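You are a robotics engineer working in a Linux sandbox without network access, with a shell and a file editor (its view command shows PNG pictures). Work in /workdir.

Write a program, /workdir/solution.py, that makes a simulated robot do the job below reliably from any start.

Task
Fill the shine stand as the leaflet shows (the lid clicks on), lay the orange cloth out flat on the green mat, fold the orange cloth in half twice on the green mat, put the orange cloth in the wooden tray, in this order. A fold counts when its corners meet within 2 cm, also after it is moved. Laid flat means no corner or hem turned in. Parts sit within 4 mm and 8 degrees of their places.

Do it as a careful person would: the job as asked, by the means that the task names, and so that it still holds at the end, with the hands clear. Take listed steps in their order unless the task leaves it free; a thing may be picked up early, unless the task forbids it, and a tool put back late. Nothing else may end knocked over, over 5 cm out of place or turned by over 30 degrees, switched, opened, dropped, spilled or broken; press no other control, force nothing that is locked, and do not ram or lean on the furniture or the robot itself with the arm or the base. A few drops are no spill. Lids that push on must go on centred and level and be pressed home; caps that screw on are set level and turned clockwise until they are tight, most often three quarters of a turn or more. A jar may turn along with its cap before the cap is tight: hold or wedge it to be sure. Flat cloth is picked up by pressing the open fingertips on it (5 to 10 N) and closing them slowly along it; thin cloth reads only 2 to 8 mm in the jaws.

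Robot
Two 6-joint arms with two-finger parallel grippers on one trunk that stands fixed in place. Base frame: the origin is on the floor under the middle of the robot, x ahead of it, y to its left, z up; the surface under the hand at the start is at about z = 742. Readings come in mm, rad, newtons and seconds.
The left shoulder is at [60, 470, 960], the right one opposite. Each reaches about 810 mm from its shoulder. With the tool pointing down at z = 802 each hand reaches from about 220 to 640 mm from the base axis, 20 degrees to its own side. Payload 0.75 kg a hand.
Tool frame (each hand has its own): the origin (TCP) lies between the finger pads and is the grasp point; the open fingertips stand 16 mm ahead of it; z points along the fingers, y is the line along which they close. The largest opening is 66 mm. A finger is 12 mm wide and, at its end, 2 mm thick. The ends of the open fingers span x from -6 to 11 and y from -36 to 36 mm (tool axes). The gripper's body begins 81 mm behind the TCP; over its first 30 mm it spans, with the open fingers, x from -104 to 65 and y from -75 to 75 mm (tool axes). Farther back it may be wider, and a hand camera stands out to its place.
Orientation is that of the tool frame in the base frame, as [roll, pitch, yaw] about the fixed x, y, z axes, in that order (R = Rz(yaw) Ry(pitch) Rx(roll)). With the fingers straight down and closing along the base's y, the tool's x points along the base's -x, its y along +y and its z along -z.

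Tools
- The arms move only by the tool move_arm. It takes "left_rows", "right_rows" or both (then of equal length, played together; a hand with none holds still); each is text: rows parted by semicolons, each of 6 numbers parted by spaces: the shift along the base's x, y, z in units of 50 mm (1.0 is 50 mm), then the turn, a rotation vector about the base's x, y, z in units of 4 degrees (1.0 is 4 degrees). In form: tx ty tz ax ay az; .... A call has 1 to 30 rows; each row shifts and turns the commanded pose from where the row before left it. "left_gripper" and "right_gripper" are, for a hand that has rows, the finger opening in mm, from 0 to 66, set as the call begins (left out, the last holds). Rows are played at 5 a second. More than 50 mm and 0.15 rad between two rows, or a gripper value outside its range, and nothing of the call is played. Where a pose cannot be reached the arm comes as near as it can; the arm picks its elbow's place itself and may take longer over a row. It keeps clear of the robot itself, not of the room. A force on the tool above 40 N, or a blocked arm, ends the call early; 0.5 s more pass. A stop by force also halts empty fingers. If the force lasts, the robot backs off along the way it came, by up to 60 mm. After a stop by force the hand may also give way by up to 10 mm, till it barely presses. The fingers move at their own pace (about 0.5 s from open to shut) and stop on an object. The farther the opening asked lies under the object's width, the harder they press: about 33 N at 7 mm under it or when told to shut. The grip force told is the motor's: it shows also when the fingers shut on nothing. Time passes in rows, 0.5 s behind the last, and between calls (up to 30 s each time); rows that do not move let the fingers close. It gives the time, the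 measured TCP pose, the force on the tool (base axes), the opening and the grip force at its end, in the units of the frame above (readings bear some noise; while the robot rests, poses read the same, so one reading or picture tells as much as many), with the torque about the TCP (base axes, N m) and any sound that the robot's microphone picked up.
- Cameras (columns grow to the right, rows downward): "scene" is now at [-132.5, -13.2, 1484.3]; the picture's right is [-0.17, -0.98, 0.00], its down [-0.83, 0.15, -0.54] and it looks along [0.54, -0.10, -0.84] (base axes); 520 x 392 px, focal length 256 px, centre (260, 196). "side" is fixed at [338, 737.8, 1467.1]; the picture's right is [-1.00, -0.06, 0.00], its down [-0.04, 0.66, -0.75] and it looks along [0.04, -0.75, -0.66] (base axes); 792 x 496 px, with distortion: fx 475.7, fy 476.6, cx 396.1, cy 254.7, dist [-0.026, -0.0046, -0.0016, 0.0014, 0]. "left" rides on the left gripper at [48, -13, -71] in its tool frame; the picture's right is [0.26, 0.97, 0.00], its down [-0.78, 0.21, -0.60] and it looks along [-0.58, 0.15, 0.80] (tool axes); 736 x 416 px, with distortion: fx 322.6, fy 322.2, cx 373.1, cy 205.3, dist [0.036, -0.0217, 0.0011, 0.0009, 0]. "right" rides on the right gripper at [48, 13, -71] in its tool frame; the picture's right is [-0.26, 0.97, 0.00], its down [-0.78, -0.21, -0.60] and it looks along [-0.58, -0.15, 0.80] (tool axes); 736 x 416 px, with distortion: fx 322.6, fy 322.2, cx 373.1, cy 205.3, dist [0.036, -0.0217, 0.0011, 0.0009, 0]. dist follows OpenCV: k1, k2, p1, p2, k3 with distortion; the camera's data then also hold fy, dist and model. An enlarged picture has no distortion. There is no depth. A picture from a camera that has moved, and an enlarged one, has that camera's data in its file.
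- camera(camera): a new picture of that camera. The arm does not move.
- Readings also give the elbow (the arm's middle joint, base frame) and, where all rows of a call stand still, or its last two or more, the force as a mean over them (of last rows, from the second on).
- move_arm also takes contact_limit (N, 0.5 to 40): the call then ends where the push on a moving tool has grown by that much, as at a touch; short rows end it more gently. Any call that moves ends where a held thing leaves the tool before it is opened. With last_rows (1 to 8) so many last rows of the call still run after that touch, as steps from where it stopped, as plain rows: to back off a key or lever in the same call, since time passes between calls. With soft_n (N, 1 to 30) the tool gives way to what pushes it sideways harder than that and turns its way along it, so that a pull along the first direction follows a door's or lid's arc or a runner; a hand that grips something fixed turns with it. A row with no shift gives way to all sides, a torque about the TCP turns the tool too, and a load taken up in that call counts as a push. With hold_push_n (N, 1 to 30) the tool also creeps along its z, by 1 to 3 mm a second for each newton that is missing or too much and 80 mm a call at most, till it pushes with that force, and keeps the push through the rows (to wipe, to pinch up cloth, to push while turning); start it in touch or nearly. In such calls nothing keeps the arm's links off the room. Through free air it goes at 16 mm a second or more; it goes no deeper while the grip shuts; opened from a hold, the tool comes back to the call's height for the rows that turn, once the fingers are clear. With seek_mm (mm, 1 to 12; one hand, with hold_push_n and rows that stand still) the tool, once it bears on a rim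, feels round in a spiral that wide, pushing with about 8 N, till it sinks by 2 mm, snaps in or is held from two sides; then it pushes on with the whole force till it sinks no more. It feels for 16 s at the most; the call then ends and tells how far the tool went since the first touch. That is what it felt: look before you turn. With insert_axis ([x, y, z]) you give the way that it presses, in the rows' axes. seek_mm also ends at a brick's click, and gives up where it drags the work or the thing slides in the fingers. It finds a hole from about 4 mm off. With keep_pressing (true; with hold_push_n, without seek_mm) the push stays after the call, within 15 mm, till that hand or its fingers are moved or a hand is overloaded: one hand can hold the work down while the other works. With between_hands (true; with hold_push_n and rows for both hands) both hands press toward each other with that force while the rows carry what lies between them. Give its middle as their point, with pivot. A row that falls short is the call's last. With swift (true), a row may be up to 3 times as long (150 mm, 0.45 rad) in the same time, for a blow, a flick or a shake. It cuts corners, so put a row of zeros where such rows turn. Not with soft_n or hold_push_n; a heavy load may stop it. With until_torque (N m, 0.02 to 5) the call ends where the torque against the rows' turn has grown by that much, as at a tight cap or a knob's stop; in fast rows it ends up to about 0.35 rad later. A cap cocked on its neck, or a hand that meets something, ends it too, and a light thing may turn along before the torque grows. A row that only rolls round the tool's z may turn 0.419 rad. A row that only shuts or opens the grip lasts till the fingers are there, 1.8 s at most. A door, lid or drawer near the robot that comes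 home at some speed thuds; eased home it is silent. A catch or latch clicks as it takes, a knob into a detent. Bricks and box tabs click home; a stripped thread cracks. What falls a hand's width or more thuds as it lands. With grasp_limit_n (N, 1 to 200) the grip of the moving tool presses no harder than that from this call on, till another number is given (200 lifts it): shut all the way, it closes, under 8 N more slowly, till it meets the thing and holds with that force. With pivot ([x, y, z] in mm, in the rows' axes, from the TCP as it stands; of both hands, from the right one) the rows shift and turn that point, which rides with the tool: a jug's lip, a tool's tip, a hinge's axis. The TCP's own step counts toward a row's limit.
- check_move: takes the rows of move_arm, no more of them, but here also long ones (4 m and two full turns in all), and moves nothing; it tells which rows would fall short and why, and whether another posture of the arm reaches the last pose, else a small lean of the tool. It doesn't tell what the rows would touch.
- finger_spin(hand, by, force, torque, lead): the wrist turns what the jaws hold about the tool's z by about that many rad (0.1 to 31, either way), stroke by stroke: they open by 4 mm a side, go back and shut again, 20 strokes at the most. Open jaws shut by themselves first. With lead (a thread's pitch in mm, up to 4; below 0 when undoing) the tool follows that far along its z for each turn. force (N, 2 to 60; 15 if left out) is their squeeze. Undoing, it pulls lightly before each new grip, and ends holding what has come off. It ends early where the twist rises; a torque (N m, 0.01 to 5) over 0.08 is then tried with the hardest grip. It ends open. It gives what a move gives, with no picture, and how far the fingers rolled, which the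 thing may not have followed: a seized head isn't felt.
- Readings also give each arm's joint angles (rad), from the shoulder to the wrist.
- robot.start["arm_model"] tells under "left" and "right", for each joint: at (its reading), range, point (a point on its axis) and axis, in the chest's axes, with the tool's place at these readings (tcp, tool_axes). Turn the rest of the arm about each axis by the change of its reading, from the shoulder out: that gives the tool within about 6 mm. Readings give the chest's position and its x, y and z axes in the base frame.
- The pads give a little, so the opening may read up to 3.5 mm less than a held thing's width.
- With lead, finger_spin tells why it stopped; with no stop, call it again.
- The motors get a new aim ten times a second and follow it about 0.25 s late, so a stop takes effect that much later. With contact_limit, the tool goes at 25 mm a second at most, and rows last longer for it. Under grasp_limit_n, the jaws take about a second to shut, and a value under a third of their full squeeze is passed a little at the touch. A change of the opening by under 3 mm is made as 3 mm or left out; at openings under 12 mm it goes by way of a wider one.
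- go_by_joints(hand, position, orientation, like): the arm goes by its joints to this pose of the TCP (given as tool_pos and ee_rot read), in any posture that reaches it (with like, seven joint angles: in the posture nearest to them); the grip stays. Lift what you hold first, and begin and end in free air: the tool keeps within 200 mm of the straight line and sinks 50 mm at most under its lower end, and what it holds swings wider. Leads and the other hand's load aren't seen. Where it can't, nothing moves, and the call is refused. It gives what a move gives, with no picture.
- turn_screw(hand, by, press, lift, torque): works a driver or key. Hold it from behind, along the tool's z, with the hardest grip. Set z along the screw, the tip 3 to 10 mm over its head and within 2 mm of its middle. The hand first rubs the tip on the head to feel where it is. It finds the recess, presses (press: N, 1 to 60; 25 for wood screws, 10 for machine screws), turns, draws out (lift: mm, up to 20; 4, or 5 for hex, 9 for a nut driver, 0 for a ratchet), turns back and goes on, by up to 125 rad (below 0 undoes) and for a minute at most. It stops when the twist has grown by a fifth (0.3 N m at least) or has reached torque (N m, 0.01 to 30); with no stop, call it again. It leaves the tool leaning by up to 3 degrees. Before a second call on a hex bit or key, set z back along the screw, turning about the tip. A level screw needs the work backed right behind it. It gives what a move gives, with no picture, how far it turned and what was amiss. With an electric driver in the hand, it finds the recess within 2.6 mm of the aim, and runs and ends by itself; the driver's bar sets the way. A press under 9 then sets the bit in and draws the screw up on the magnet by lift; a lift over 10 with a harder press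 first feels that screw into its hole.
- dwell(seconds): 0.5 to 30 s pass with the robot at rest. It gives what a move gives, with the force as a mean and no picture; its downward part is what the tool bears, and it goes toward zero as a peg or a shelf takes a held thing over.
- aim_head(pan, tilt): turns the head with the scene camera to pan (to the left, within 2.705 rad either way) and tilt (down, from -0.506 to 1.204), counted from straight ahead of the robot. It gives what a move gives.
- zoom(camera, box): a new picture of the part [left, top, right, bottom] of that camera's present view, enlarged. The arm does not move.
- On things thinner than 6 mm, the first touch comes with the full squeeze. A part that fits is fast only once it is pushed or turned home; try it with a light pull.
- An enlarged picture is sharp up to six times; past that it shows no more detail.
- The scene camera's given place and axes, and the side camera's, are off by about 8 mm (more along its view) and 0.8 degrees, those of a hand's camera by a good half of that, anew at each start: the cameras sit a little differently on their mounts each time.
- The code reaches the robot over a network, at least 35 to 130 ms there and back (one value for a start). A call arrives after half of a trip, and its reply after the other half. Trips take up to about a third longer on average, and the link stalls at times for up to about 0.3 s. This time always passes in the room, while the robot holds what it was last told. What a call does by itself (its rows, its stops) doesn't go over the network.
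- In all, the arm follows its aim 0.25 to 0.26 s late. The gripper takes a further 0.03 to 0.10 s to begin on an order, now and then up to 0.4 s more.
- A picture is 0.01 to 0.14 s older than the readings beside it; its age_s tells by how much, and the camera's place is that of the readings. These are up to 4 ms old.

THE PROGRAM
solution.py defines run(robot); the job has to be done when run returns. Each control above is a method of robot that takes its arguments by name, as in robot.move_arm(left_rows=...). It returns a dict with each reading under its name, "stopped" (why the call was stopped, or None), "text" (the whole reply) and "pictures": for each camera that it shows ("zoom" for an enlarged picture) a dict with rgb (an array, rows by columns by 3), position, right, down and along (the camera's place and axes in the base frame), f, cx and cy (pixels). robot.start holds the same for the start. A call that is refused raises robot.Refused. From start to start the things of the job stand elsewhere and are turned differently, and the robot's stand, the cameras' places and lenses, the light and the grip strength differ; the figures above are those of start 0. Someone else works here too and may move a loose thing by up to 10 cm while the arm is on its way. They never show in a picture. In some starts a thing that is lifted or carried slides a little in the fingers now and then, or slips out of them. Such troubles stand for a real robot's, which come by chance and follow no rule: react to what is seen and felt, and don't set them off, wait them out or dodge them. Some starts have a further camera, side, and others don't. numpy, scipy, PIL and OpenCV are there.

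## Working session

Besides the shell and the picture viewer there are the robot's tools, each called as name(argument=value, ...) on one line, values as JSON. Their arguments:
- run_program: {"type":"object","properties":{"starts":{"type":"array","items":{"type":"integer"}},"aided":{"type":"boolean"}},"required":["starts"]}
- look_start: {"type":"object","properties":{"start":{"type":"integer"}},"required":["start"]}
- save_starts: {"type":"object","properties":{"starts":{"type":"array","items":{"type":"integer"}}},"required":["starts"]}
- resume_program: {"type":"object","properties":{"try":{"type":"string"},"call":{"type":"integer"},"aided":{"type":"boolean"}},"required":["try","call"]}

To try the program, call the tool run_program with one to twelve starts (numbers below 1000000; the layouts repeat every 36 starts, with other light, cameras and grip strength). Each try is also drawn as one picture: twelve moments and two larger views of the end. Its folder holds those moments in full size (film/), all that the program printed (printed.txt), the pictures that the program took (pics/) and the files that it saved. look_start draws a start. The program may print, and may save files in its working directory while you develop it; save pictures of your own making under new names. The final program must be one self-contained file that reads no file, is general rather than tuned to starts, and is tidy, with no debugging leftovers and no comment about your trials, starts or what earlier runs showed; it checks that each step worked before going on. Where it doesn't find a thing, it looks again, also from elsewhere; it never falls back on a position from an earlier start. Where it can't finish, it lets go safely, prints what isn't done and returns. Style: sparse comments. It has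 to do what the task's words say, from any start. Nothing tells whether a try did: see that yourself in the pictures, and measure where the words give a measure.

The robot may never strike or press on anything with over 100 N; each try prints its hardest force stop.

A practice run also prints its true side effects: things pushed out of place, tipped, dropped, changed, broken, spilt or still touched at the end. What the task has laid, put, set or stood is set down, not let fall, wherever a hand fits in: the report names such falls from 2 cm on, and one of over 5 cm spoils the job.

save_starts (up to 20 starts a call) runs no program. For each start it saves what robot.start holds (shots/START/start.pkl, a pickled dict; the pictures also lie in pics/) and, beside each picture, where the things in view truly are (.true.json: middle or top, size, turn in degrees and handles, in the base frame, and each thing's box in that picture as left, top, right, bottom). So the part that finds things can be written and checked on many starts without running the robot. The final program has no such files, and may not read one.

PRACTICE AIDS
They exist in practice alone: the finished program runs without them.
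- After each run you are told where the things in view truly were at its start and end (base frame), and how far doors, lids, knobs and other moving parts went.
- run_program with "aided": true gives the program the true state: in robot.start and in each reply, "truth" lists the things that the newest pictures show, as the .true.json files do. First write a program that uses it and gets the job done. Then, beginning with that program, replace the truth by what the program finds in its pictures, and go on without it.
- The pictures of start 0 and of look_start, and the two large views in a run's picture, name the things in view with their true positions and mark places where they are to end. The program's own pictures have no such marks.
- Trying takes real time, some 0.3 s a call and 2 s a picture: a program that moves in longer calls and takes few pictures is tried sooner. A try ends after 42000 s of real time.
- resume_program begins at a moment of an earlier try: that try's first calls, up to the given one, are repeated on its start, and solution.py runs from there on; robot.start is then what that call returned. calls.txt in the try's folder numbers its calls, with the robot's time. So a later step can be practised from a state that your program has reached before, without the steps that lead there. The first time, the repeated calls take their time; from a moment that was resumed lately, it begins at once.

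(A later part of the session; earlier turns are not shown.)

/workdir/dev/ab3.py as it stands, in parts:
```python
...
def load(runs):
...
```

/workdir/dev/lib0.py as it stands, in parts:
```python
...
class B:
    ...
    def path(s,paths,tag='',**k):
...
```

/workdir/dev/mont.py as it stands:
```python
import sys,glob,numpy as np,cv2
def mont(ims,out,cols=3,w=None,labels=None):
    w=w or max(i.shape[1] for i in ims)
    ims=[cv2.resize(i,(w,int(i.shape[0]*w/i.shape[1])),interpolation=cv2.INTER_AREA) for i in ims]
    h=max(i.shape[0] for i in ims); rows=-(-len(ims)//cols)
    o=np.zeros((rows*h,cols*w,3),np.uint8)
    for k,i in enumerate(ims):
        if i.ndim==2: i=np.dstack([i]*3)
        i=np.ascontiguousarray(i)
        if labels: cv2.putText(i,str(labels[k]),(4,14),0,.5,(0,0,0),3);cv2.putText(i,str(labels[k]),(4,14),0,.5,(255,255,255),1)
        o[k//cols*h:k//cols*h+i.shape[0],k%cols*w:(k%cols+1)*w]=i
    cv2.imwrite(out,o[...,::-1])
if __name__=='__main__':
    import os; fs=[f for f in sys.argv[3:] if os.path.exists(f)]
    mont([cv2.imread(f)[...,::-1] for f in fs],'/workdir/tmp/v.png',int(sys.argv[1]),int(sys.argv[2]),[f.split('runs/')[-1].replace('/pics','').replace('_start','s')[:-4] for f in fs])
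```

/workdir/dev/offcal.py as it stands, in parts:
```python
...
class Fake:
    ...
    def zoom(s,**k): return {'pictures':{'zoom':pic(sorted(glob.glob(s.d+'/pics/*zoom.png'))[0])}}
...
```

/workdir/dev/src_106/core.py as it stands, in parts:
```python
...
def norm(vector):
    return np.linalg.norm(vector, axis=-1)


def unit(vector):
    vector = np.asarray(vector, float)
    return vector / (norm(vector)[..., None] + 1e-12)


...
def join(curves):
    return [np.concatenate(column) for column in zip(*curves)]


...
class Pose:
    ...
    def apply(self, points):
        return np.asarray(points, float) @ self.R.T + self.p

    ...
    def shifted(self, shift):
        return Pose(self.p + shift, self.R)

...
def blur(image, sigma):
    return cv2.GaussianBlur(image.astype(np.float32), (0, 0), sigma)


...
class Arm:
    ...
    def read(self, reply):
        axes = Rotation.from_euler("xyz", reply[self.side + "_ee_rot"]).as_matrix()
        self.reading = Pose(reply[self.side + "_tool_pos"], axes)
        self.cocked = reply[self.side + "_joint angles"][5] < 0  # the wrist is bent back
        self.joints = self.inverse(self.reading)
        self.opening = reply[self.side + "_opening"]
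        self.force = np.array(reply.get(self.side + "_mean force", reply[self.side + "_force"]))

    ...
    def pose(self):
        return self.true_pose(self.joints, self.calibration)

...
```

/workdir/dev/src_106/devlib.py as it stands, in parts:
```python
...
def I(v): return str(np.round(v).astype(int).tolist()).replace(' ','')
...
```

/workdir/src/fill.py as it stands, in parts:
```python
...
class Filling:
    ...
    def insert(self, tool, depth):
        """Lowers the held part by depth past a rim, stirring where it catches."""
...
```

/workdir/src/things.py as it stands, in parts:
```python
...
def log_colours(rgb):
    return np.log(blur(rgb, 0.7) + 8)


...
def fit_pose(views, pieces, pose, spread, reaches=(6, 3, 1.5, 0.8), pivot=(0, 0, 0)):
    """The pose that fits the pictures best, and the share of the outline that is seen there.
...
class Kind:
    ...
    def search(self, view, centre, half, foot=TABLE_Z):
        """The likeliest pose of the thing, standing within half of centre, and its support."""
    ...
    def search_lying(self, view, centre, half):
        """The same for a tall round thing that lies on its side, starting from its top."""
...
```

run_program(starts=[0,1,2,3,4,5,6,7,8,9,10,11], aided=true)

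```text
start 0: the program ran to its end; ended at 166 s after 110 calls; force stops 0; side effects: none; picture: runs/111_start0/film.png
truly, at the start (base frame, mm): small wax tin middle [300.0, 303.0, 754.0], turned -103.0 degrees; white lotion bottle middle [324.0, 372.0, 775.0], turned -62.0 degrees; red shine brush middle [318.0, 179.0, 755.0], turned 57.0 degrees; dauber middle [405.0, 330.0, 797.0], turned -90.0 degrees; blue tin lid middle [480.0, 353.0, 745.0], turned -23.0 degrees; orange cloth middle [514.0, -100.0, 753.0], its own corners [[633.0, -42.0, 745.0], [636.0, -200.0, 743.0], [414.0, -211.0, 743.0], [396.0, 55.0, 743.0]], 52% lying open; green mat top [495.0, -100.0, 742.0], turned -90.0 degrees; wooden tray top [465.0, -450.0, 745.0], turned -90.0 degrees; steel shank middle [355.0, 450.0, 762.0], turned 0.0 degrees
truly, at the end (base frame, mm): small wax tin middle [495.0, 275.0, 762.0], turned -42.0 degrees; white lotion bottle middle [389.0, 229.0, 756.0], turned -51.0 degrees; red shine brush middle [555.0, 251.0, 763.0], turned 90.0 degrees; dauber middle [405.0, 330.0, 797.0], turned -90.0 degrees; blue tin lid middle [495.0, 275.0, 774.0], turned -97.0 degrees; orange cloth middle [514.0, -100.0, 753.0], its own corners [[633.0, -42.0, 745.0], [636.0, -200.0, 743.0], [414.0, -211.0, 743.0], [396.0, 55.0, 743.0]], 52% lying open; wooden tray top [465.0, -450.0, 745.0], turned -90.0 degrees

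start 1: the program ran to its end; ended at 174 s after 126 calls; force stops 1, the hardest at 40 N; side effects: none; picture: runs/111_start1/film.png
truly, at the start (base frame, mm): small wax tin middle [241.0, 160.0, 754.0], turned 138.0 degrees; white lotion bottle middle [260.0, 334.0, 775.0], turned 57.0 degrees; red shine brush middle [347.0, 161.0, 756.0], turned 128.0 degrees; dauber middle [355.0, 330.0, 797.0], turned -90.0 degrees; blue tin lid middle [252.0, 263.0, 745.0], turned 96.0 degrees; orange cloth middle [457.0, -59.0, 753.0], its own corners [[545.0, 43.0, 744.0], [607.0, -102.0, 743.0], [417.0, -199.0, 743.0], [280.0, 29.0, 743.0]], 52% lying open; green mat top [445.0, -100.0, 742.0], turned -90.0 degrees; wooden tray top [415.0, -450.0, 745.0], turned -90.0 degrees; cork filler middle [410.0, 450.0, 762.0], turned 0.0 degrees; steel shank middle [305.0, 450.0, 762.0], turned 0.0 degrees; dark heel lift middle [410.0, 541.0, 763.0], turned -90.0 degrees; steel toe plate middle [516.0, 538.0, 761.0], turned -90.0 degrees; pale heel lift middle [305.0, 541.0, 763.0], turned -90.0 degrees; pale heel lift middle [410.0, 636.0, 763.0], turned -90.0 degrees; ribbed top piece middle [515.0, 636.0, 763.0], turned -90.0 degrees; dark heel lift middle [305.0, 636.0, 763.0], turned -90.0 degrees
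truly, at the end (base frame, mm): small wax tin middle [445.0, 274.0, 762.0], turned 123.0 degrees; white lotion bottle middle [445.0, 181.0, 783.0], turned 28.0 degrees; red shine brush middle [506.0, 249.0, 763.0], turned 90.0 degrees; dauber middle [312.0, 177.0, 750.0], turned -29.0 degrees; blue tin lid middle [445.0, 274.0, 774.0], turned 107.0 degrees; orange cloth middle [457.0, -59.0, 753.0], its own corners [[545.0, 43.0, 744.0], [607.0, -102.0, 743.0], [417.0, -199.0, 743.0], [280.0, 29.0, 743.0]], 52% lying open; green mat top [445.0, -100.0, 742.0], turned -90.0 degrees; wooden tray top [415.0, -450.0, 745.0], turned -90.0 degrees

start 2: the program ran to its end; ended at 156 s after 107 calls; force stops 0; side effects: none; picture: runs/111_start2/film.png
truly, at the start (base frame, mm): small wax tin middle [346.0, 220.0, 754.0], turned -91.0 degrees; white lotion bottle middle [277.0, 337.0, 775.0], turned 16.0 degrees; red shine brush middle [412.0, 205.0, 755.0], turned -93.0 degrees; dauber middle [405.0, 330.0, 797.0], turned -90.0 degrees; blue tin lid middle [487.0, 374.0, 745.0], turned 3.0 degrees; orange cloth middle [465.0, -57.0, 753.0], its own corners [[538.0, 55.0, 744.0], [622.0, -76.0, 743.0], [438.0, -206.0, 743.0], [276.0, 5.0, 743.0]], 52% lying open; green mat top [495.0, -100.0, 742.0], turned -90.0 degrees; wooden tray top [465.0, -450.0, 745.0], turned -90.0 degrees; steel shank middle [355.0, 450.0, 762.0], turned 0.0 degrees; cork filler middle [460.0, 450.0, 762.0], turned 0.0 degrees
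truly, at the end (base frame, mm): small wax tin middle [495.0, 276.0, 762.0], turned -77.0 degrees; white lotion bottle middle [407.0, 219.0, 755.0], turned 8.0 degrees; red shine brush middle [555.0, 251.0, 763.0], turned -90.0 degrees; dauber middle [405.0, 330.0, 797.0], turned -90.0 degrees; blue tin lid middle [495.0, 276.0, 774.0], turned -72.0 degrees; orange cloth middle [465.0, -57.0, 753.0], its own corners [[538.0, 55.0, 744.0], [622.0, -76.0, 743.0], [438.0, -206.0, 743.0], [276.0, 5.0, 743.0]], 52% lying open; green mat top [495.0, -100.0, 742.0], turned -90.0 degrees; wooden tray top [465.0, -450.0, 745.0], turned -90.0 degrees

start 3: the program ran to its end; ended at 184 s after 124 calls; force stops 0; side effects: none; picture: runs/111_start3/film.png
truly, at the start (base frame, mm): small wax tin middle [305.0, 183.0, 754.0], turned 148.0 degrees; white lotion bottle middle [502.0, 366.0, 775.0], turned 154.0 degrees; red shine brush middle [406.0, 233.0, 755.0], turned -81.0 degrees; dauber middle [405.0, 330.0, 797.0], turned -90.0 degrees; blue tin lid middle [332.0, 305.0, 745.0], turned -2.0 degrees; orange cloth middle [461.0, -102.0, 753.0], its own corners [[550.0, -2.0, 744.0], [613.0, -147.0, 743.0], [410.0, -242.0, 743.0], [287.0, -8.0, 743.0]], 52% lying open; green mat top [495.0, -100.0, 742.0], turned -90.0 degrees; wooden tray top [465.0, -450.0, 745.0], turned -90.0 degrees; steel shank middle [355.0, 450.0, 762.0], turned 0.0 degrees; cork filler middle [460.0, 450.0, 762.0], turned 0.0 degrees; pale heel lift middle [355.0, 541.0, 763.0], turned -90.0 degrees; dark heel lift middle [460.0, 541.0, 763.0], turned -90.0 degrees
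truly, at the end (base frame, mm): small wax tin middle [495.0, 275.0, 762.0], turned 173.0 degrees; white lotion bottle middle [495.0, 180.0, 783.0], turned 139.0 degrees; red shine brush middle [555.0, 250.0, 763.0], turned -90.0 degrees; dauber middle [455.0, 236.0, 764.0], turned -112.0 degrees; blue tin lid middle [495.0, 275.0, 774.0], turned -3.0 degrees; orange cloth middle [461.0, -102.0, 753.0], its own corners [[550.0, -2.0, 744.0], [613.0, -147.0, 743.0], [410.0, -242.0, 743.0], [287.0, -8.0, 743.0]], 52% lying open; green mat top [495.0, -100.0, 742.0], turned -90.0 degrees; wooden tray top [465.0, -450.0, 745.0], turned -90.0 degrees

start 4: the program ran to its end; ended at 166 s after 109 calls; force stops 0; side effects: none; picture: runs/111_start4/film.png
truly, at the start (base frame, mm): small wax tin middle [480.0, 358.0, 754.0], turned 55.0 degrees; white lotion bottle middle [297.0, 305.0, 775.0], turned -129.0 degrees; red shine brush middle [370.0, 193.0, 755.0], turned 87.0 degrees; dauber middle [405.0, 330.0, 797.0], turned -90.0 degrees; blue tin lid middle [298.0, 380.0, 745.0], turned 7.0 degrees; orange cloth middle [519.0, -73.0, 753.0], its own corners [[587.0, 42.0, 745.0], [676.0, -89.0, 743.0], [500.0, -219.0, 743.0], [331.0, -14.0, 743.0]], 52% lying open; green mat top [495.0, -100.0, 742.0], turned -90.0 degrees; wooden tray top [465.0, -450.0, 745.0], turned -90.0 degrees; cork filler middle [460.0, 450.0, 762.0], turned 0.0 degrees; steel shank middle [355.0, 450.0, 762.0], turned 0.0 degrees; dark heel lift middle [460.0, 541.0, 763.0], turned -90.0 degrees; pale heel lift middle [355.0, 541.0, 763.0], turned -90.0 degrees; steel toe plate middle [566.0, 538.0, 761.0], turned -90.0 degrees
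truly, at the end (base frame, mm): small wax tin middle [496.0, 276.0, 762.0], turned 24.0 degrees; white lotion bottle middle [466.0, 234.0, 774.0], turned -144.0 degrees; red shine brush middle [556.0, 251.0, 763.0], turned 90.0 degrees; dauber middle [405.0, 330.0, 797.0], turned -90.0 degrees; blue tin lid middle [496.0, 276.0, 774.0], turned 51.0 degrees; orange cloth middle [519.0, -73.0, 753.0], its own corners [[587.0, 42.0, 745.0], [676.0, -89.0, 743.0], [500.0, -219.0, 743.0], [331.0, -14.0, 743.0]], 52% lying open; green mat top [495.0, -100.0, 742.0], turned -90.0 degrees

start 5: the program ran to its end; ended at 173 s after 124 calls; force stops 0; side effects: none; picture: runs/111_start5/film.png
truly, at the start (base frame, mm): small wax tin middle [346.0, 110.0, 754.0], turned 154.0 degrees; white lotion bottle middle [350.0, 237.0, 775.0], turned -147.0 degrees; red shine brush middle [446.0, 107.0, 756.0], turned 115.0 degrees; dauber middle [455.0, 280.0, 797.0], turned -90.0 degrees; blue tin lid middle [590.0, 302.0, 745.0], turned -35.0 degrees; orange cloth middle [527.0, -128.0, 753.0], its own corners [[588.0, -11.0, 744.0], [685.0, -136.0, 743.0], [512.0, -275.0, 743.0], [336.0, -83.0, 743.0]], 51% lying open; green mat top [545.0, -150.0, 742.0], turned -90.0 degrees; wooden tray top [515.0, -500.0, 745.0], turned -90.0 degrees; steel shank middle [405.0, 400.0, 762.0], turned 0.0 degrees; cork filler middle [510.0, 400.0, 762.0], turned 0.0 degrees; pale heel lift middle [405.0, 491.0, 763.0], turned -90.0 degrees
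truly, at the end (base frame, mm): small wax tin middle [545.0, 224.0, 762.0], turned -175.0 degrees; white lotion bottle middle [545.0, 130.0, 783.0], turned -132.0 degrees; red shine brush middle [605.0, 199.0, 763.0], turned 90.0 degrees; dauber middle [466.0, 341.0, 750.0], turned -72.0 degrees; blue tin lid middle [545.0, 224.0, 774.0], turned 10.0 degrees; orange cloth middle [527.0, -128.0, 753.0], its own corners [[588.0, -11.0, 744.0], [685.0, -136.0, 743.0], [512.0, -275.0, 743.0], [336.0, -83.0, 743.0]], 51% lying open; green mat top [545.0, -150.0, 742.0], turned -90.0 degrees; wooden tray top [515.0, -500.0, 745.0], turned -90.0 degrees

start 6: the program ran to its end; ended at 160 s after 106 calls; force stops 0; side effects: none; picture: runs/111_start6/film.png
truly, at the start (base frame, mm): small wax tin middle [318.0, 138.0, 756.0], turned -92.0 degrees; white lotion bottle middle [314.0, 367.0, 775.0], turned -25.0 degrees; red shine brush middle [323.0, 255.0, 755.0], turned 140.0 degrees; dauber middle [405.0, 330.0, 797.0], turned -90.0 degrees; blue tin lid middle [543.0, 363.0, 745.0], turned -177.0 degrees; orange cloth middle [486.0, -140.0, 753.0], its own corners [[595.0, -63.0, 744.0], [622.0, -219.0, 743.0], [403.0, -266.0, 743.0], [335.0, -11.0, 743.0]], 52% lying open; green mat top [495.0, -100.0, 742.0], turned -90.0 degrees; wooden tray top [465.0, -450.0, 745.0], turned -90.0 degrees; steel shank middle [355.0, 450.0, 762.0], turned 0.0 degrees; cork filler middle [460.0, 450.0, 762.0], turned 0.0 degrees
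truly, at the end (base frame, mm): small wax tin middle [495.0, 276.0, 762.0], turned -78.0 degrees; white lotion bottle middle [514.0, 218.0, 781.0], turned -47.0 degrees; red shine brush middle [555.0, 251.0, 763.0], turned 90.0 degrees; dauber middle [405.0, 330.0, 797.0], turned -90.0 degrees; blue tin lid middle [495.0, 276.0, 774.0], turned -148.0 degrees; orange cloth middle [486.0, -140.0, 753.0], its own corners [[595.0, -63.0, 744.0], [622.0, -219.0, 743.0], [403.0, -266.0, 743.0], [335.0, -11.0, 743.0]], 52% lying open; green mat top [495.0, -100.0, 742.0], turned -90.0 degrees; wooden tray top [465.0, -450.0, 745.0], turned -90.0 degrees

start 7: the program ran to its end; ended at 290 s after 196 calls; force stops 0; side effects: none; picture: runs/111_start7/film.png
truly, at the start (base frame, mm): small wax tin middle [250.0, 124.0, 754.0], turned -81.0 degrees; white lotion bottle middle [274.0, 306.0, 775.0], turned 52.0 degrees; red shine brush middle [348.0, 125.0, 755.0], turned 99.0 degrees; dauber middle [355.0, 280.0, 797.0], turned -90.0 degrees; blue tin lid middle [246.0, 223.0, 745.0], turned 100.0 degrees; orange cloth middle [448.0, -109.0, 753.0], its own corners [[516.0, 4.0, 744.0], [603.0, -128.0, 743.0], [424.0, -259.0, 743.0], [261.0, -54.0, 743.0]], 51% lying open; green mat top [445.0, -150.0, 742.0], turned -90.0 degrees; wooden tray top [415.0, -500.0, 745.0], turned -90.0 degrees; cork filler middle [410.0, 400.0, 762.0], turned 0.0 degrees; steel shank middle [305.0, 400.0, 762.0], turned 0.0 degrees; dark heel lift middle [410.0, 491.0, 763.0], turned -90.0 degrees; pale heel lift middle [305.0, 491.0, 763.0], turned -90.0 degrees; steel toe plate middle [516.0, 488.0, 761.0], turned -90.0 degrees; pale heel lift middle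 [410.0, 586.0, 763.0], turned -90.0 degrees; dark heel lift middle [305.0, 586.0, 763.0], turned -90.0 degrees
truly, at the end (base frame, mm): small wax tin middle [445.0, 226.0, 762.0], turned -112.0 degrees; white lotion bottle middle [445.0, 131.0, 783.0], turned 37.0 degrees; red shine brush middle [506.0, 200.0, 763.0], turned 90.0 degrees; dauber middle [327.0, 249.0, 750.0], turned -90.0 degrees; blue tin lid middle [445.0, 226.0, 774.0], turned 74.0 degrees; orange cloth middle [448.0, -109.0, 753.0], its own corners [[516.0, 4.0, 744.0], [603.0, -128.0, 743.0], [424.0, -259.0, 743.0], [261.0, -54.0, 743.0]], 51% lying open; green mat top [445.0, -150.0, 742.0], turned -90.0 degrees; wooden tray top [415.0, -500.0, 745.0], turned -90.0 degrees

start 8: the program ran to its end; ended at 155 s after 102 calls; force stops 0; side effects: none; picture: runs/111_start8/film.png
truly, at the start (base frame, mm): small wax tin middle [295.0, 96.0, 754.0], turned 152.0 degrees; white lotion bottle middle [288.0, 283.0, 775.0], turned -95.0 degrees; red shine brush middle [386.0, 135.0, 755.0], turned 112.0 degrees; dauber middle [405.0, 230.0, 797.0], turned -90.0 degrees; blue tin lid middle [295.0, 210.0, 745.0], turned -87.0 degrees; orange cloth middle [543.0, -167.0, 753.0], its own corners [[643.0, -81.0, 744.0], [688.0, -232.0, 743.0], [471.0, -297.0, 743.0], [381.0, -54.0, 743.0]], 52% lying open; green mat top [495.0, -200.0, 742.0], turned -90.0 degrees; wooden tray top [465.0, -550.0, 745.0], turned -90.0 degrees; steel shank middle [355.0, 350.0, 762.0], turned 0.0 degrees; cork filler middle [460.0, 350.0, 762.0], turned 0.0 degrees; pale heel lift middle [355.0, 441.0, 763.0], turned -90.0 degrees
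truly, at the end (base frame, mm): small wax tin middle [495.0, 176.0, 762.0], turned -173.0 degrees; white lotion bottle middle [457.0, 58.0, 773.0], turned -11.0 degrees; red shine brush middle [556.0, 151.0, 763.0], turned 90.0 degrees; dauber middle [405.0, 230.0, 797.0], turned -90.0 degrees; blue tin lid middle [495.0, 176.0, 774.0], turned -177.0 degrees; orange cloth middle [543.0, -167.0, 753.0], its own corners [[643.0, -81.0, 744.0], [688.0, -232.0, 743.0], [471.0, -297.0, 743.0], [381.0, -54.0, 743.0]], 52% lying open; green mat top [495.0, -200.0, 742.0], turned -90.0 degrees; wooden tray top [465.0, -550.0, 745.0], turned -90.0 degrees

start 9: the program ran to its end; ended at 248 s after 168 calls; force stops 0; side effects: none; picture: runs/111_start9/film.png
truly, at the start (base frame, mm): small wax tin middle [344.0, 170.0, 754.0], turned -172.0 degrees; white lotion bottle middle [506.0, 380.0, 775.0], turned -176.0 degrees; red shine brush middle [409.0, 196.0, 755.0], turned -93.0 degrees; dauber middle [405.0, 330.0, 797.0], turned -90.0 degrees; blue tin lid middle [342.0, 270.0, 745.0], turned 82.0 degrees; orange cloth middle [488.0, -37.0, 753.0], its own corners [[560.0, 77.0, 744.0], [645.0, -59.0, 743.0], [465.0, -181.0, 743.0], [301.0, 25.0, 743.0]], 52% lying open; green mat top [495.0, -100.0, 742.0], turned -90.0 degrees; wooden tray top [465.0, -450.0, 745.0], turned -90.0 degrees; steel shank middle [355.0, 450.0, 762.0], turned 0.0 degrees; wooden tray middle [465.0, -450.0, 753.0], turned -90.0 degrees; cork filler middle [460.0, 450.0, 762.0], turned 0.0 degrees
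truly, at the end (base frame, mm): small wax tin middle [497.0, 276.0, 762.0], turned -158.0 degrees; white lotion bottle middle [496.0, 179.0, 783.0], turned 170.0 degrees; red shine brush middle [556.0, 250.0, 763.0], turned -91.0 degrees; dauber middle [358.0, 246.0, 750.0], turned 145.0 degrees; blue tin lid middle [497.0, 276.0, 774.0], turned -144.0 degrees; orange cloth middle [488.0, -37.0, 753.0], its own corners [[560.0, 77.0, 744.0], [645.0, -59.0, 743.0], [465.0, -181.0, 743.0], [301.0, 25.0, 743.0]], 52% lying open; green mat top [495.0, -100.0, 742.0], turned -90.0 degrees; wooden tray top [465.0, -450.0, 745.0], turned -90.0 degrees

start 10: the program ran to its end; ended at 155 s after 102 calls; force stops 0; side effects: none; picture: runs/111_start10/film.png
truly, at the start (base frame, mm): small wax tin middle [313.0, 166.0, 754.0], turned 143.0 degrees; white lotion bottle middle [367.0, 384.0, 775.0], turned 167.0 degrees; red shine brush middle [405.0, 229.0, 755.0], turned -80.0 degrees; dauber middle [405.0, 330.0, 797.0], turned -90.0 degrees; blue tin lid middle [320.0, 289.0, 745.0], turned -137.0 degrees; orange cloth middle [512.0, -76.0, 753.0], its own corners [[587.0, 34.0, 743.0], [668.0, -104.0, 743.0], [482.0, -224.0, 743.0], [328.0, -9.0, 745.0]], 52% lying open; green mat top [495.0, -100.0, 742.0], turned -90.0 degrees; wooden tray top [465.0, -450.0, 745.0], turned -90.0 degrees; steel shank middle [355.0, 450.0, 762.0], turned 0.0 degrees; cork filler middle [460.0, 450.0, 762.0], turned 0.0 degrees
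truly, at the end (base frame, mm): small wax tin middle [495.0, 276.0, 762.0], turned 158.0 degrees; white lotion bottle middle [483.0, 173.0, 774.0], turned -164.0 degrees; red shine brush middle [555.0, 251.0, 763.0], turned -90.0 degrees; dauber middle [405.0, 330.0, 797.0], turned -90.0 degrees; blue tin lid middle [495.0, 276.0, 774.0], turned -153.0 degrees; orange cloth middle [512.0, -76.0, 753.0], its own corners [[587.0, 34.0, 743.0], [668.0, -104.0, 743.0], [482.0, -224.0, 743.0], [328.0, -9.0, 745.0]], 52% lying open; wooden tray top [465.0, -450.0, 745.0], turned -90.0 degrees

start 11: the program ran to its end; ended at 174 s after 128 calls; force stops 0; side effects: none; picture: runs/111_start11/film.png
truly, at the start (base frame, mm): small wax tin middle [325.0, 147.0, 754.0], turned -152.0 degrees; white lotion bottle middle [306.0, 364.0, 775.0], turned -131.0 degrees; red shine brush middle [414.0, 207.0, 755.0], turned -83.0 degrees; dauber middle [405.0, 330.0, 797.0], turned -90.0 degrees; blue tin lid middle [334.0, 255.0, 745.0], turned 135.0 degrees; orange cloth middle [540.0, -94.0, 752.0], its own corners [[645.0, -12.0, 744.0], [682.0, -166.0, 743.0], [461.0, -225.0, 743.0], [384.0, 28.0, 743.0]], 53% lying open; green mat top [495.0, -100.0, 742.0], turned -90.0 degrees; wooden tray top [465.0, -450.0, 745.0], turned -90.0 degrees; steel shank middle [355.0, 450.0, 762.0], turned 0.0 degrees; cork filler middle [460.0, 450.0, 762.0], turned 0.0 degrees; pale heel lift middle [355.0, 541.0, 763.0], turned -90.0 degrees; dark heel lift middle [460.0, 541.0, 763.0], turned -90.0 degrees
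truly, at the end (base frame, mm): small wax tin middle [495.0, 276.0, 762.0], turned -139.0 degrees; white lotion bottle middle [496.0, 181.0, 783.0], turned -131.0 degrees; red shine brush middle [557.0, 249.0, 763.0], turned -90.0 degrees; dauber middle [440.0, 265.0, 761.0], turned -97.0 degrees; blue tin lid middle [495.0, 276.0, 774.0], turned 150.0 degrees; orange cloth middle [540.0, -94.0, 752.0], its own corners [[645.0, -12.0, 744.0], [682.0, -166.0, 743.0], [461.0, -225.0, 743.0], [384.0, 28.0, 743.0]], 53% lying open; green mat top [495.0, -100.0, 742.0], turned -90.0 degrees; wooden tray top [465.0, -450.0, 745.0], turned -90.0 degrees
```

```bash
cd /workdir && cp dev/solution_106.py solution.py; grep -B12 -A6 STOPPED runs/111_start1/log.txt | cut -c1-150; for s in 7 9; do echo "=== $s"; grep -v "^lean 0" runs/111_start$s/log.txt | cut -c1-130 | head -90; done; python3 dev/mont.py 4 490 $(for s in 0 1 2 3 4 5 6 7 8 9 10 11; do echo runs/111_start$s/v_dropped.png; done)
```

```text
  down 4.9 27 l -0.1 0.1 -0.6 F1 0 0 o51.1
  down 0.6 28 l -0.2 0.2 0.1 F1 0 4 o51.1
  placed 1.0 [-1.2  0.6  0.7] [0.2 1.7 0. ] TRUE -0.8 0.8 -0.5 t0
    tin lid 0.94    brush 0.99    bottle 0.96    dauber 0.72
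plan tin lid [  6.  11.   5.   0. -16.]
lean 0
  near 0.96 [ 0.2  0.2 -0.7] TRUE 0.6 -0.2 0.7 t0
  shut 41 l 1.8 -1.8 0.2 F-2 2 1 o52.9
  in hand 0.83 [-0.4  0.1 -0.9] [-0.2  1.1 -0. ] TRUE 0.7 0.3 0.3 t0
  down 4.8 48 l -0.3 0.7 1.3 F-1 2 5 o52.9
  down 3.5 49 l 0.0 0.6 3.2 F-2 1 8 o52.9
  down 3.1 50 l 0.0 0.6 6.6 F-4 2 12 o52.9
STOPPED 60 stopped in row 4 (left hand): the force on the tool passed its limit at 40 N (the readings are from after the stop); the commanded pose is 
TEXT 60 heard: snap
  pressed 34 61 l 0.0 0.0 0.0 F-1 0 -1 o0.0
  placed 0.82 [ 0.2 -1.6  0.3] [0.2 0.2 0. ] TRUE 0.4 -1.8 0.0 t0
    brush 0.99    bottle 0.96    dauber 0.69
plan brush [14. 12. 11. 12. -8.]
lean 0
=== 7
    dauber 0.72
stand 0.84 [ 25.4 325.1  -2. ] [ 25.7 325.7  -2. ] -0.01
    wax tin 1.0    tin lid 0.97    brush 0.98    bottle 0.99    dauber 0.74
plan wax tin [15. 12. 12.  0. -8.]
  near 1.0 [-0.4  0.7  0.3] TRUE -0.4 -0.9 -0.8 t0
  shut 20 l -0.4 2.1 -1.0 F-1 2 4 o50.9
  in hand 1.0 [ 0.5  0.  -0.5] [-0.   0.7  0. ] TRUE 0.0 -0.8 -0.3 t1
  down 6.3 27 l 0.3 -0.5 0.8 F0 0 1 o50.9
  down 2.6 28 l 0.1 -0.2 0.8 F1 -1 1 o50.9
  down -0.1 29 l 0.2 0.2 4.3 F-2 0 7 o50.9
  placed 1.0 [-1.5  0.8 -0. ] [ 0.5  1.  -0. ] TRUE -1.3 0.2 -0.5 t0
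    tin lid 0.97    brush 0.98    bottle 1.0    dauber 0.73
plan tin lid [  4.   7.   5.   0. -22.]
  near 0.0 [0. 0. 0.] TRUE 16.7 -93.0 0.0 t0
    tin lid 1.0    brush 0.98    bottle 0.99    dauber 0.73
plan tin lid [ 8. 11.  5.  0.  0.]
  near 0.83 [ 0.4  1.1 -0.2] TRUE 0.3 -0.6 0.2 t0
  shut 45 l -0.6 0.8 -0.5 F-2 3 2 o52.8
  in hand 0.74 [ 0.4  0.2 -0.4] [-1.6  0.1  0. ] TRUE -0.6 0.1 0.1 t0
  down 3.8 53 l 0.7 0.0 0.3 F1 -1 3 o52.8
  down 0.7 54 l 0.9 -0.2 3.8 F-3 2 10 o52.8
TEXT 60 heard: snap
  pressed 8 60 l 0.7 0.5 -0.8 F2 -1 10 o0.0
  placed 0.86 [ 0.3 -0.2 -0.3] [ 0.2 -0.6  0. ] TRUE 0.2 -0.6 0.0 t0
    brush 0.98    bottle 0.99    dauber 0.73
plan brush [14. 12. 10. 12.  0.]
  near 0.98 [-0.2  1.4  0.7] TRUE 0.5 -0.7 -0.7 t0
  shut 73 l -0.7 2.8 -1.7 F-2 3 3 o34.0
  in hand 0.94 [-0.  -0.1  0.3] [ 0.   0.7 -0.2] TRUE 0.2 -0.7 -0.0 t0
  down 5.9 81 l 0.0 0.1 0.4 F-1 0 4 o34.0
  down 3.8 82 l -0.3 -0.2 2.4 F1 1 7 o34.0
  down 3.7 83 l -0.2 -0.3 6.9 F-4 2 12 o34.0
  stir 84 l 2.8 -0.6 5.7 F7 -4 -2 o34.0
  down 3.8 85 l 0.3 1.0 6.8 F-7 6 13 o34.0
  stir 86 l 2.9 -1.1 5.3 F7 -6 -1 o34.0
  down 2.9 87 l 1.6 -0.9 6.2 F-5 3 11 o34.0
  placed 0.82 [0.8 0.1 5. ] [6.7 0.1 0.1] TRUE 0.7 -0.7 5.0 t6
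  placed 0.81 [ 0.9 -0.6  4.7] [7.4 0.1 0.3] TRUE 0.7 -0.7 5.0 t6
    brush 1.0    bottle 0.99    dauber 0.73
plan brush [14. 10. 10. 12.  0.]
  near 0.6 [ 4.8 -5.  -6. ] TRUE -0.2 6.5 1.0 t6
    brush 1.0    bottle 1.0    dauber 0.74
plan brush [14. 10. 10. 12.  0.]
  near 0.61 [ 4.7 -4.1 -5.9] TRUE -0.2 5.6 0.9 t6
  askew 1.0 [ 4.5  3.9 -5.4  6.1 -0.1  4.8] TRUE -0.0 -0.9 0.5 t6
  shut 109 l -1.7 1.9 -3.2 F-5 5 2 o34.0
  in hand 0.99 [-0.   0.1 -0.3] [ 0.   0.2 -0.1] TRUE -0.3 -0.9 -0.1 t1
  down 4.8 117 l -0.2 0.0 -0.7 F-4 2 2 o34.0
  down 3.6 118 l -0.3 0.0 3.2 F3 -2 11 o34.0
  down 3.6 119 l -0.2 0.1 7.0 F-3 2 13 o34.0
  stir 120 l 3.5 -1.7 5.2 F7 -5 -1 o34.0
  down 3.1 121 l 0.3 0.3 6.7 F-2 1 13 o34.0
  placed 0.78 [-0.1  1.1  5.2] [ 6.9  0.1 -0. ] TRUE -0.3 0.3 5.0 t6
  placed 0.84 [0.7 0.5 4.3] [7.2 0.1 0.2] TRUE -0.3 0.3 5.0 t6
    brush 1.0    bottle 0.99    dauber 0.75
plan brush [13. 10. 10. 12. -8.]
  near 0.58 [ 4.5 -7.6 -6.4] TRUE -0.6 9.2 1.4 t6
  askew 1.0 [ 3.   3.9 -5.6  5.8  3.4  5. ] TRUE -0.1 -0.8 0.7 t6
  shut 138 l -1.5 2.6 -4.9 F2 -1 3 o34.4
  in hand 0.93 [-0.5 -0.4 -1. ] [ 0.   0.2 -0.2] TRUE 0.1 0.2 0.3 t4
  down 3.8 146 l -1.7 0.1 -1.7 F-5 3 2 o34.4
  down 1.5 147 l -0.1 -0.7 4.7 F-8 5 8 o34.4
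  placed 0.84 [0.2 0.5 0.1] [0.6 0.  0.2] TRUE -0.3 -0.7 0.0 t0
    bottle 1.0    dauber 0.73
plan bottle [17. 12. 12.  0.  0.]
  near 0.82 [-0.5  0.6 -0. ] TRUE 0.1 -1.1 0.0 t0
  shut 161 l 1.1 -0.5 -1.2 F1 -2 0 o30.0
  in hand 0.96 [-0.   0.4 -0.2] [ 0.2  0.  -0. ] TRUE -0.8 0.2 0.0 t0
  down 6.3 169 l -0.5 -0.3 0.8 F1 -2 1 o29.8
  down 3.3 170 l -0.5 0.2 1.5 F0 0 2 o29.8
  down -0.5 171 l -0.2 0.0 3.2 F-1 0 8 o29.8
  placed 0.74 [-1.2  0.4  0.1] [-0.2  0.1  0. ] TRUE -1.3 0.3 0.0 t0
    dauber 0.74
plan dauber [16. 12. 12.  0.  8.]
  near 0.62 [ 0.4  0.6 -1.3] TRUE -0.5 -0.5 1.3 t0
  shut 183 l -0.8 0.9 1.3 F-1 -1 5 o22.6
toppled dauber {'name': 'dauber', 'centre': [327.0, 249.0, 750.0], 'size': [26.0, 26.0, 106.0], 'yaw': -90.0, 'tilt': 85, 'foot_to
state toppled at call 194
=== 9
    dauber 0.71
stand 0.82 [ 25.5 325.1  -2. ] [ 26.1 325.2  -2. ] 0.09
    wax tin 1.0    tin lid 1.0    brush 0.88    bottle 0.91    dauber 0.71
plan wax tin [17. 12. 12.  0.  0.]
  near 1.0 [-0.2  0.5  0. ] TRUE 0.1 -1.2 -0.5 t0
  shut 21 l 0.3 -0.7 1.4 F-1 1 4 o51.1
STOPPED 23 stopped in row 5 (left hand): the held thing left the tool; the commanded pose is now the measured one
    wax tin 1.0    tin lid 1.0    brush 0.89    bottle 0.91    dauber 0.69
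plan wax tin [17. 12. 12.  0.  0.]
  near 1.0 [-0.1  0.2 -0.2] TRUE -0.4 -0.8 -0.3 t0
  shut 34 l -0.7 0.8 0.7 F1 -1 6 o51.0
  in hand 1.0 [-0.   0.2  5. ] [ 0.  -0.8 -0.1] TRUE -0.4 -0.4 -0.4 t0
  down 6.5 42 l 0.0 1.1 1.0 F2 0 1 o51.0
  down 2.4 43 l 0.0 1.2 0.4 F0 0 2 o51.0
  placed 1.0 [0.1 0.7 0.1] [-0.1  0.1  0. ] TRUE -0.6 0.7 -0.5 t0
    tin lid 1.0    brush 0.84    bottle 0.91    dauber 0.7
plan tin lid [8. 9. 5. 0. 0.]
  near 0.79 [ 0.9  0.5 -1. ] TRUE -0.5 0.1 1.0 t0
  shut 56 l -0.4 0.8 -0.7 F-3 3 6 o52.8
  in hand 0.76 [-0.1  0.4  0.2] [-0.1 -1.8  0.1] TRUE -1.3 -0.5 0.9 t0
  down 3.7 63 l 0.4 -0.2 0.2 F-1 -1 2 o52.8
  down 0.8 64 l 1.4 -0.3 4.1 F0 -2 8 o52.8
TEXT 71 heard: snap
  pressed 16 71 l -0.4 -0.7 -0.8 F1 0 18 o0.0
  placed 0.82 [-0.2 -0.3 -0.5] [-0.4 -1.   0. ] TRUE -0.6 -1.0 0.0 t0
    brush 0.87    bottle 0.91    dauber 0.74
plan brush [11. 12.  8. 12.  0.]
  near 1.0 [0.2 1.  1.2] TRUE -0.7 -2.1 -1.2 t0
  shut 84 l 1.4 0.7 -1.9 F-1 0 1 o34.1
STOPPED 86 stopped in row 7 (left hand): the held thing left the tool; the commanded pose is now the measured one
    brush 0.83    bottle 0.91    dauber 0.69
plan brush [11. 11.  8. 12.  0.]
  near 0.59 [-9.9 -0.3  7.4] TRUE 0.9 -3.5 5.6 t16
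    brush 0.81    bottle 0.91    dauber 0.7
plan brush [11. 11.  8. 12.  0.]
  near 0.59 [-9.9 -0.9  6.6] TRUE 0.8 -2.9 6.4 t16
  askew 0.97 [ -5.3   0.3  13.9  13.5 -14.4   9.1] TRUE -0.4 -0.3 -0.0 t16
  shut 101 l 0.9 -3.0 3.0 F0 -2 8 o19.2
    brush 0.94    bottle 0.91    dauber 0.69
plan brush [11. 10.  8. 12.  0.]
  near 0.93 [-0.8  1.4  1.3] TRUE 1.3 -1.8 -1.3 t0
  shut 109 l -0.6 1.5 -0.9 F1 -1 4 o34.0
  in hand 0.93 [-2.5 -0.2  4.7] [ 0.  -1.6 -0.1] TRUE 0.0 -0.6 -1.3 t2
  down 5.7 117 l -0.1 -0.1 0.2 F2 -2 1 o34.0
  down 1.9 118 l -0.6 -0.1 0.6 F2 -2 4 o34.0
  placed 0.81 [-0.2  0.3 -1.1] [-1.3 -0.  -1.3] TRUE -0.6 -0.3 0.0 t0
    bottle 0.91    dauber 0.73
plan bottle [17. 12. 12.  0.  0.]
  near 0.99 [ 0.3 -0.   0.6] TRUE -0.8 -0.5 -0.6 t0
  shut 132 l -1.4 -0.0 -0.4 F1 1 8 o29.8
  in hand 0.96 [-0.4  0.3  1.3] [ 0.3 -0.1  0. ] TRUE -1.1 -0.4 0.8 t1
  down 3.3 140 l -0.6 0.4 -2.2 F-4 4 1 o29.8
  down -0.6 141 l 0.7 -0.8 3.0 F0 1 9 o29.8
  placed 0.82 [-0.2 -0.7 -0.3] [-0.1 -0.  -0. ] TRUE -0.7 -1.2 0.0 t0
    dauber 0.7
plan dauber [15. 12. 11.  0.  8.]
  near 0.74 [0.1 0.3 0.5] TRUE -0.2 -0.2 -0.5 t0
  shut 155 l -0.0 0.4 -1.6 F2 0 2 o22.6
toppled dauber {'name': 'dauber', 'centre': [358.0, 246.0, 750.0], 'size': [26.0, 26.0, 106.0], 'yaw': 145.0, 'tilt': 85, 'foot_to
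state toppled at call 166
```

View /workdir/tmp/v.png

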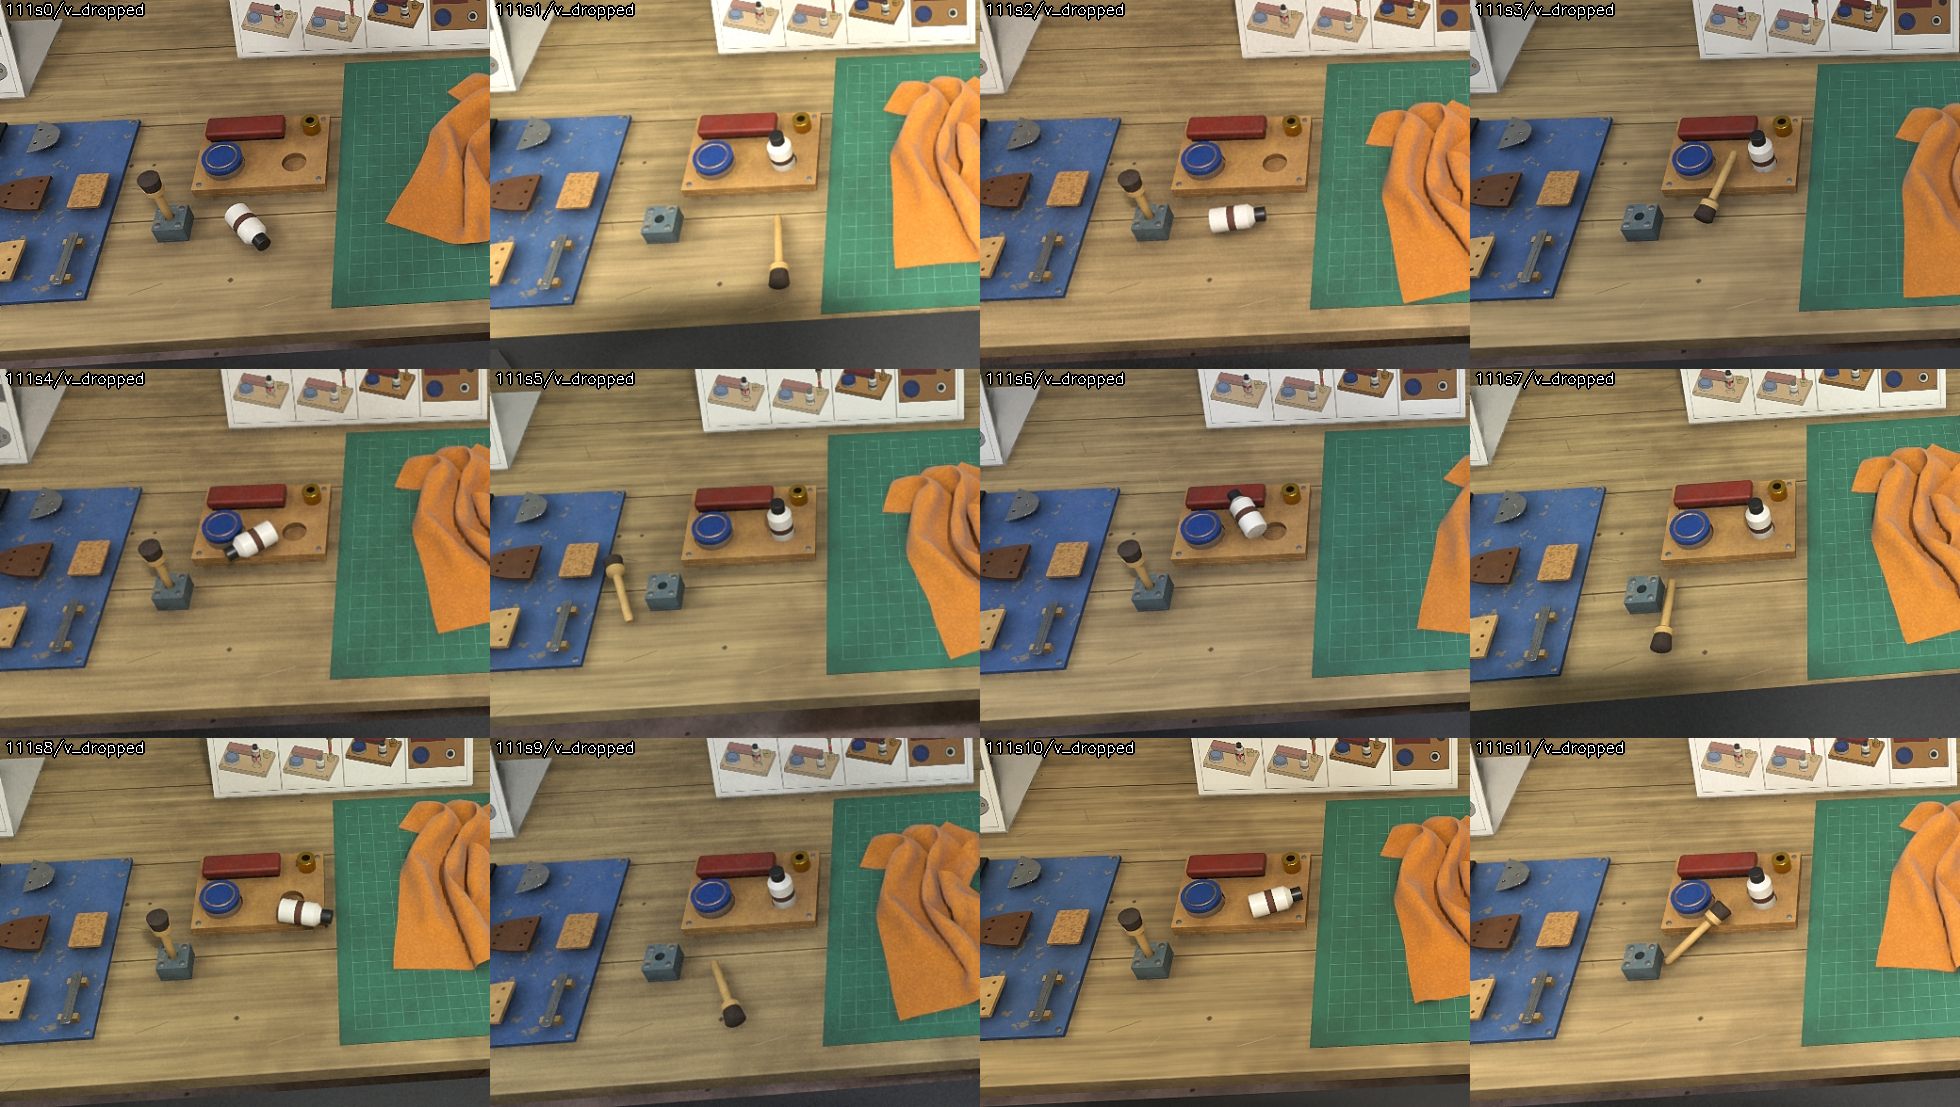

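```bash
cd /workdir && grep -h "^toppled" runs/111_start{0,1}/log.txt; cat > tmp/lying.py <<'EOF'
import sys,glob,pickle,time; sys.path.insert(0,'src')
from fill import *
from multiprocessing import Pool
def one(s):
    view,views,f,i,c,t=pickle.load(open(glob.glob('runs/111_start%d/k*toppled.pkl'%s)[0],'rb')); part=f.parts[i]; kind=part.kind
    axis=unit([v for k,v in t.items() if k.startswith('foot_to')][0]); mid=kind.height/2*UP
    def err(p): return '%s a%.0f'%(I(p.apply(mid)-c),np.degrees(np.arccos(np.clip(p.R[:,2]@axis,-1,1))))
    t0=time.time(); pose,sup=kind.search_lying(view,f.middle,(260,280)); t1=time.time()
    out='%2d %-6s %.2f %-20s %.1fs'%(s,kind.name,sup,err(pose),t1-t0)
    ray=(view.pose.p-pose.apply(mid)); ray/=ray[2]
    fits=[fit_pose(views+[view],kind.pieces,pose.shifted(h*ray),[5,5,5,.15,.15,0],(14,9,6,3,1.5),mid) for h in (0,9,18)]
    out+=' | '+'  '.join('%.2f %s'%(s_,err(p)) for p,s_ in fits)
    # false alarm: other kind
    other=f.parts[7-i].kind; p2,s2=other.search_lying(view,f.middle,(260,280))
    s3=max(fit_pose(views+[view],other.pieces,p2.shifted(h*ray),[5,5,5,.15,.15,0],(14,9,6,3,1.5),other.height/2*UP)[1] for h in (0,9,18))
    up=[kind.search(view,f.middle,(260,280),z)[1] for z in (part.foot,TABLE_Z+18)]
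    return out+' | other %.2f %.2f upright %.2f %.2f'%(s2,s3,*up)
if __name__=='__main__':
    for r in Pool(6).map(one,range(12)): print(r)
EOF
python3 tmp/lying.py
```

```text
toppled bottle {'name': 'white lotion bottle', 'centre': [389.0, 229.0, 756.0], 'size': [32.0, 32.0, 70.0], 'yaw': -51.0, 'tilt': 90, 'foot_top_z': [738.0, 774.0]}
toppled dauber {'name': 'dauber', 'centre': [312.0, 177.0, 750.0], 'size': [26.0, 26.0, 106.0], 'yaw': -29.0, 'tilt': 85, 'foot_top_z': [732.0, 768.0]}multiprocessing.pool.RemoteTraceback: 
"""
Traceback (most recent call last):
  File "/workdir/tmp/lying.py", line 9, in one
    out='%2d %-6s %.2f %-20s %.1fs'%(s,kind.name,sup,err(pose),t1-t0)
                                                     ~~~^^^^^^
  File "/workdir/tmp/lying.py", line 7, in err
    def err(p): return '%s a%.0f'%(I(p.apply(mid)-c),np.degrees(np.arccos(np.clip(p.R[:,2]@axis,-1,1))))
                                                                                  ~~~~~~~~^~~~~
ValueError: matmul: Input operand 1 has a mismatch in its core dimension 0, with gufunc signature (n?,k),(k,m?)->(n?,m?) (size 2 is different from 3)
"""

The above exception was the direct cause of the following exception:

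Traceback (most recent call last):
  File "/workdir/tmp/lying.py", line 19, in <module>
    for r in Pool(6).map(one,range(12)): print(r)
             ~~~~~~~~~~~^^^^^^^^^^^^^^^
ValueError: matmul: Input operand 1 has a mismatch in its core dimension 0, with gufunc signature (n?,k),(k,m?)->(n?,m?) (size 2 is different from 3)
```

```bash
cd /workdir && python3 - <<'EOF'
s=open('tmp/lying.py').read()
s=s.replace("axis=unit([v for k,v in t.items() if k.startswith('foot_to')][0]); ","")
s=s.replace("np.degrees(np.arccos(np.clip(p.R[:,2]@axis,-1,1))))","np.degrees(np.arccos(np.clip(p.R[2,2],-1,1)))-t['tilt'])")
open('tmp/lying.py','w').write(s)
EOF
python3 tmp/lying.py
```

```text
 0 bottle 1.00 [0,0,0] a0           6.9s | 0.90 [-1,-1,0] a-1  0.90 [-1,-1,0] a-1  0.90 [-1,-1,0] a-1 | other 0.50 0.34 upright 0.00 0.16
 1 dauber 0.63 [1,0,3] a5           2.2s | 0.53 [-1,1,-1] a-2  0.54 [-1,1,-1] a-2  0.55 [-1,1,-1] a-2 | other 0.79 0.38 upright 0.00 0.00
 2 bottle 1.00 [0,0,1] a-1          6.0s | 0.76 [0,0,0] a-1  0.76 [0,0,0] a-1  0.76 [0,0,0] a-1 | other 0.50 0.39 upright 0.00 0.19
 3 dauber 0.45 [-39,-29,-11] a-12   3.5s | 0.20 [-42,-28,-7] a-8  0.20 [-42,-28,-7] a-8  0.25 [-53,-26,9] a4 | other 0.81 0.38 upright 0.00 0.00
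 4 bottle 0.97 [15,6,-18] a0        6.1s | 0.95 [0,0,0] a0  0.96 [0,0,0] a0  0.96 [0,0,0] a0 | other 0.52 0.42 upright 0.34 0.29
 5 dauber 0.52 [137,-156,3] a5      4.5s | 0.51 [136,-156,5] a15  0.41 [124,-159,18] a5  0.36 [121,-159,21] a4 | other 0.80 0.46 upright 0.00 0.00
 6 bottle 0.47 [-309,100,-25] a13   6.2s | 0.48 [-309,94,-25] a-2  0.47 [-313,90,-15] a-1  0.47 [-318,86,-6] a2 | other 0.50 0.72 upright 0.29 0.25
 7 dauber 0.76 [1,-1,3] a5          1.2s | 0.46 [0,0,2] a1  0.47 [0,0,2] a1  0.48 [0,0,2] a1 | other 0.73 0.49 upright 0.00 0.00
 8 bottle 0.97 [14,2,-17] a-1       5.2s | 0.82 [0,0,1] a1  0.82 [0,0,1] a1  0.82 [0,0,1] a1 | other 0.47 0.83 upright 0.00 0.27
 9 dauber 0.63 [1,0,3] a5           1.2s | 0.58 [0,1,0] a-0  0.58 [0,1,0] a-0  0.59 [0,1,0] a-0 | other 0.79 0.45 upright 0.00 0.00
10 bottle 0.91 [16,5,-18] a1        6.2s | 0.73 [1,0,0] a-1  0.74 [1,0,0] a-1  0.74 [1,0,0] a-1 | other 0.49 0.62 upright 0.00 0.18
11 dauber 0.55 [113,-23,-8] a18     5.3s | 0.27 [106,-19,-1] a13  0.30 [92,-28,12] a32  0.34 [81,-33,27] a27 | other 0.79 0.42 upright 0.00 0.00
```

```bash
cd /workdir && cat > tmp/lyd.py <<'EOF'
import sys,glob,pickle,json; sys.path.insert(0,'src')
from fill import *
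def load(s,run='111'):
    view,views,f,i,c,t=pickle.load(open(glob.glob('runs/%s_start%d/k*toppled.pkl'%(run,s))[0],'rb'))
    same=[p for p in sorted(glob.glob('runs/%s_start%d/pics/*zoom.json'%(run,s))) if (lambda j: abs(j['f']-view.focal[0])<.01 and abs(j['cx']-.5-view.centre[0])<.01)(json.load(open(p)))]
    before=copy.copy(view); before.rgb=cv2.imread(same[-2].replace('.json','.png'))[...,::-1]
    return before,view,views,f,i,c,t
if __name__=='__main__':
    for s in range(12):
        before,view,*_=load(s)
        d=log_colours(view.rgb)-log_colours(before.rgb); d-=np.median(d,(0,1)); d=blur(d,1.0); e=norm(d); ch=norm(d-d.mean(2,keepdims=True))
        cv2.imwrite('tmp/d%02d.png'%s,np.uint8(np.clip(np.dstack([e*600,ch*2500,e*600]),0,255)))
EOF
python3 tmp/lyd.py && python3 dev/mont.py 4 490 tmp/d??.png
```

```text
(no output)
```

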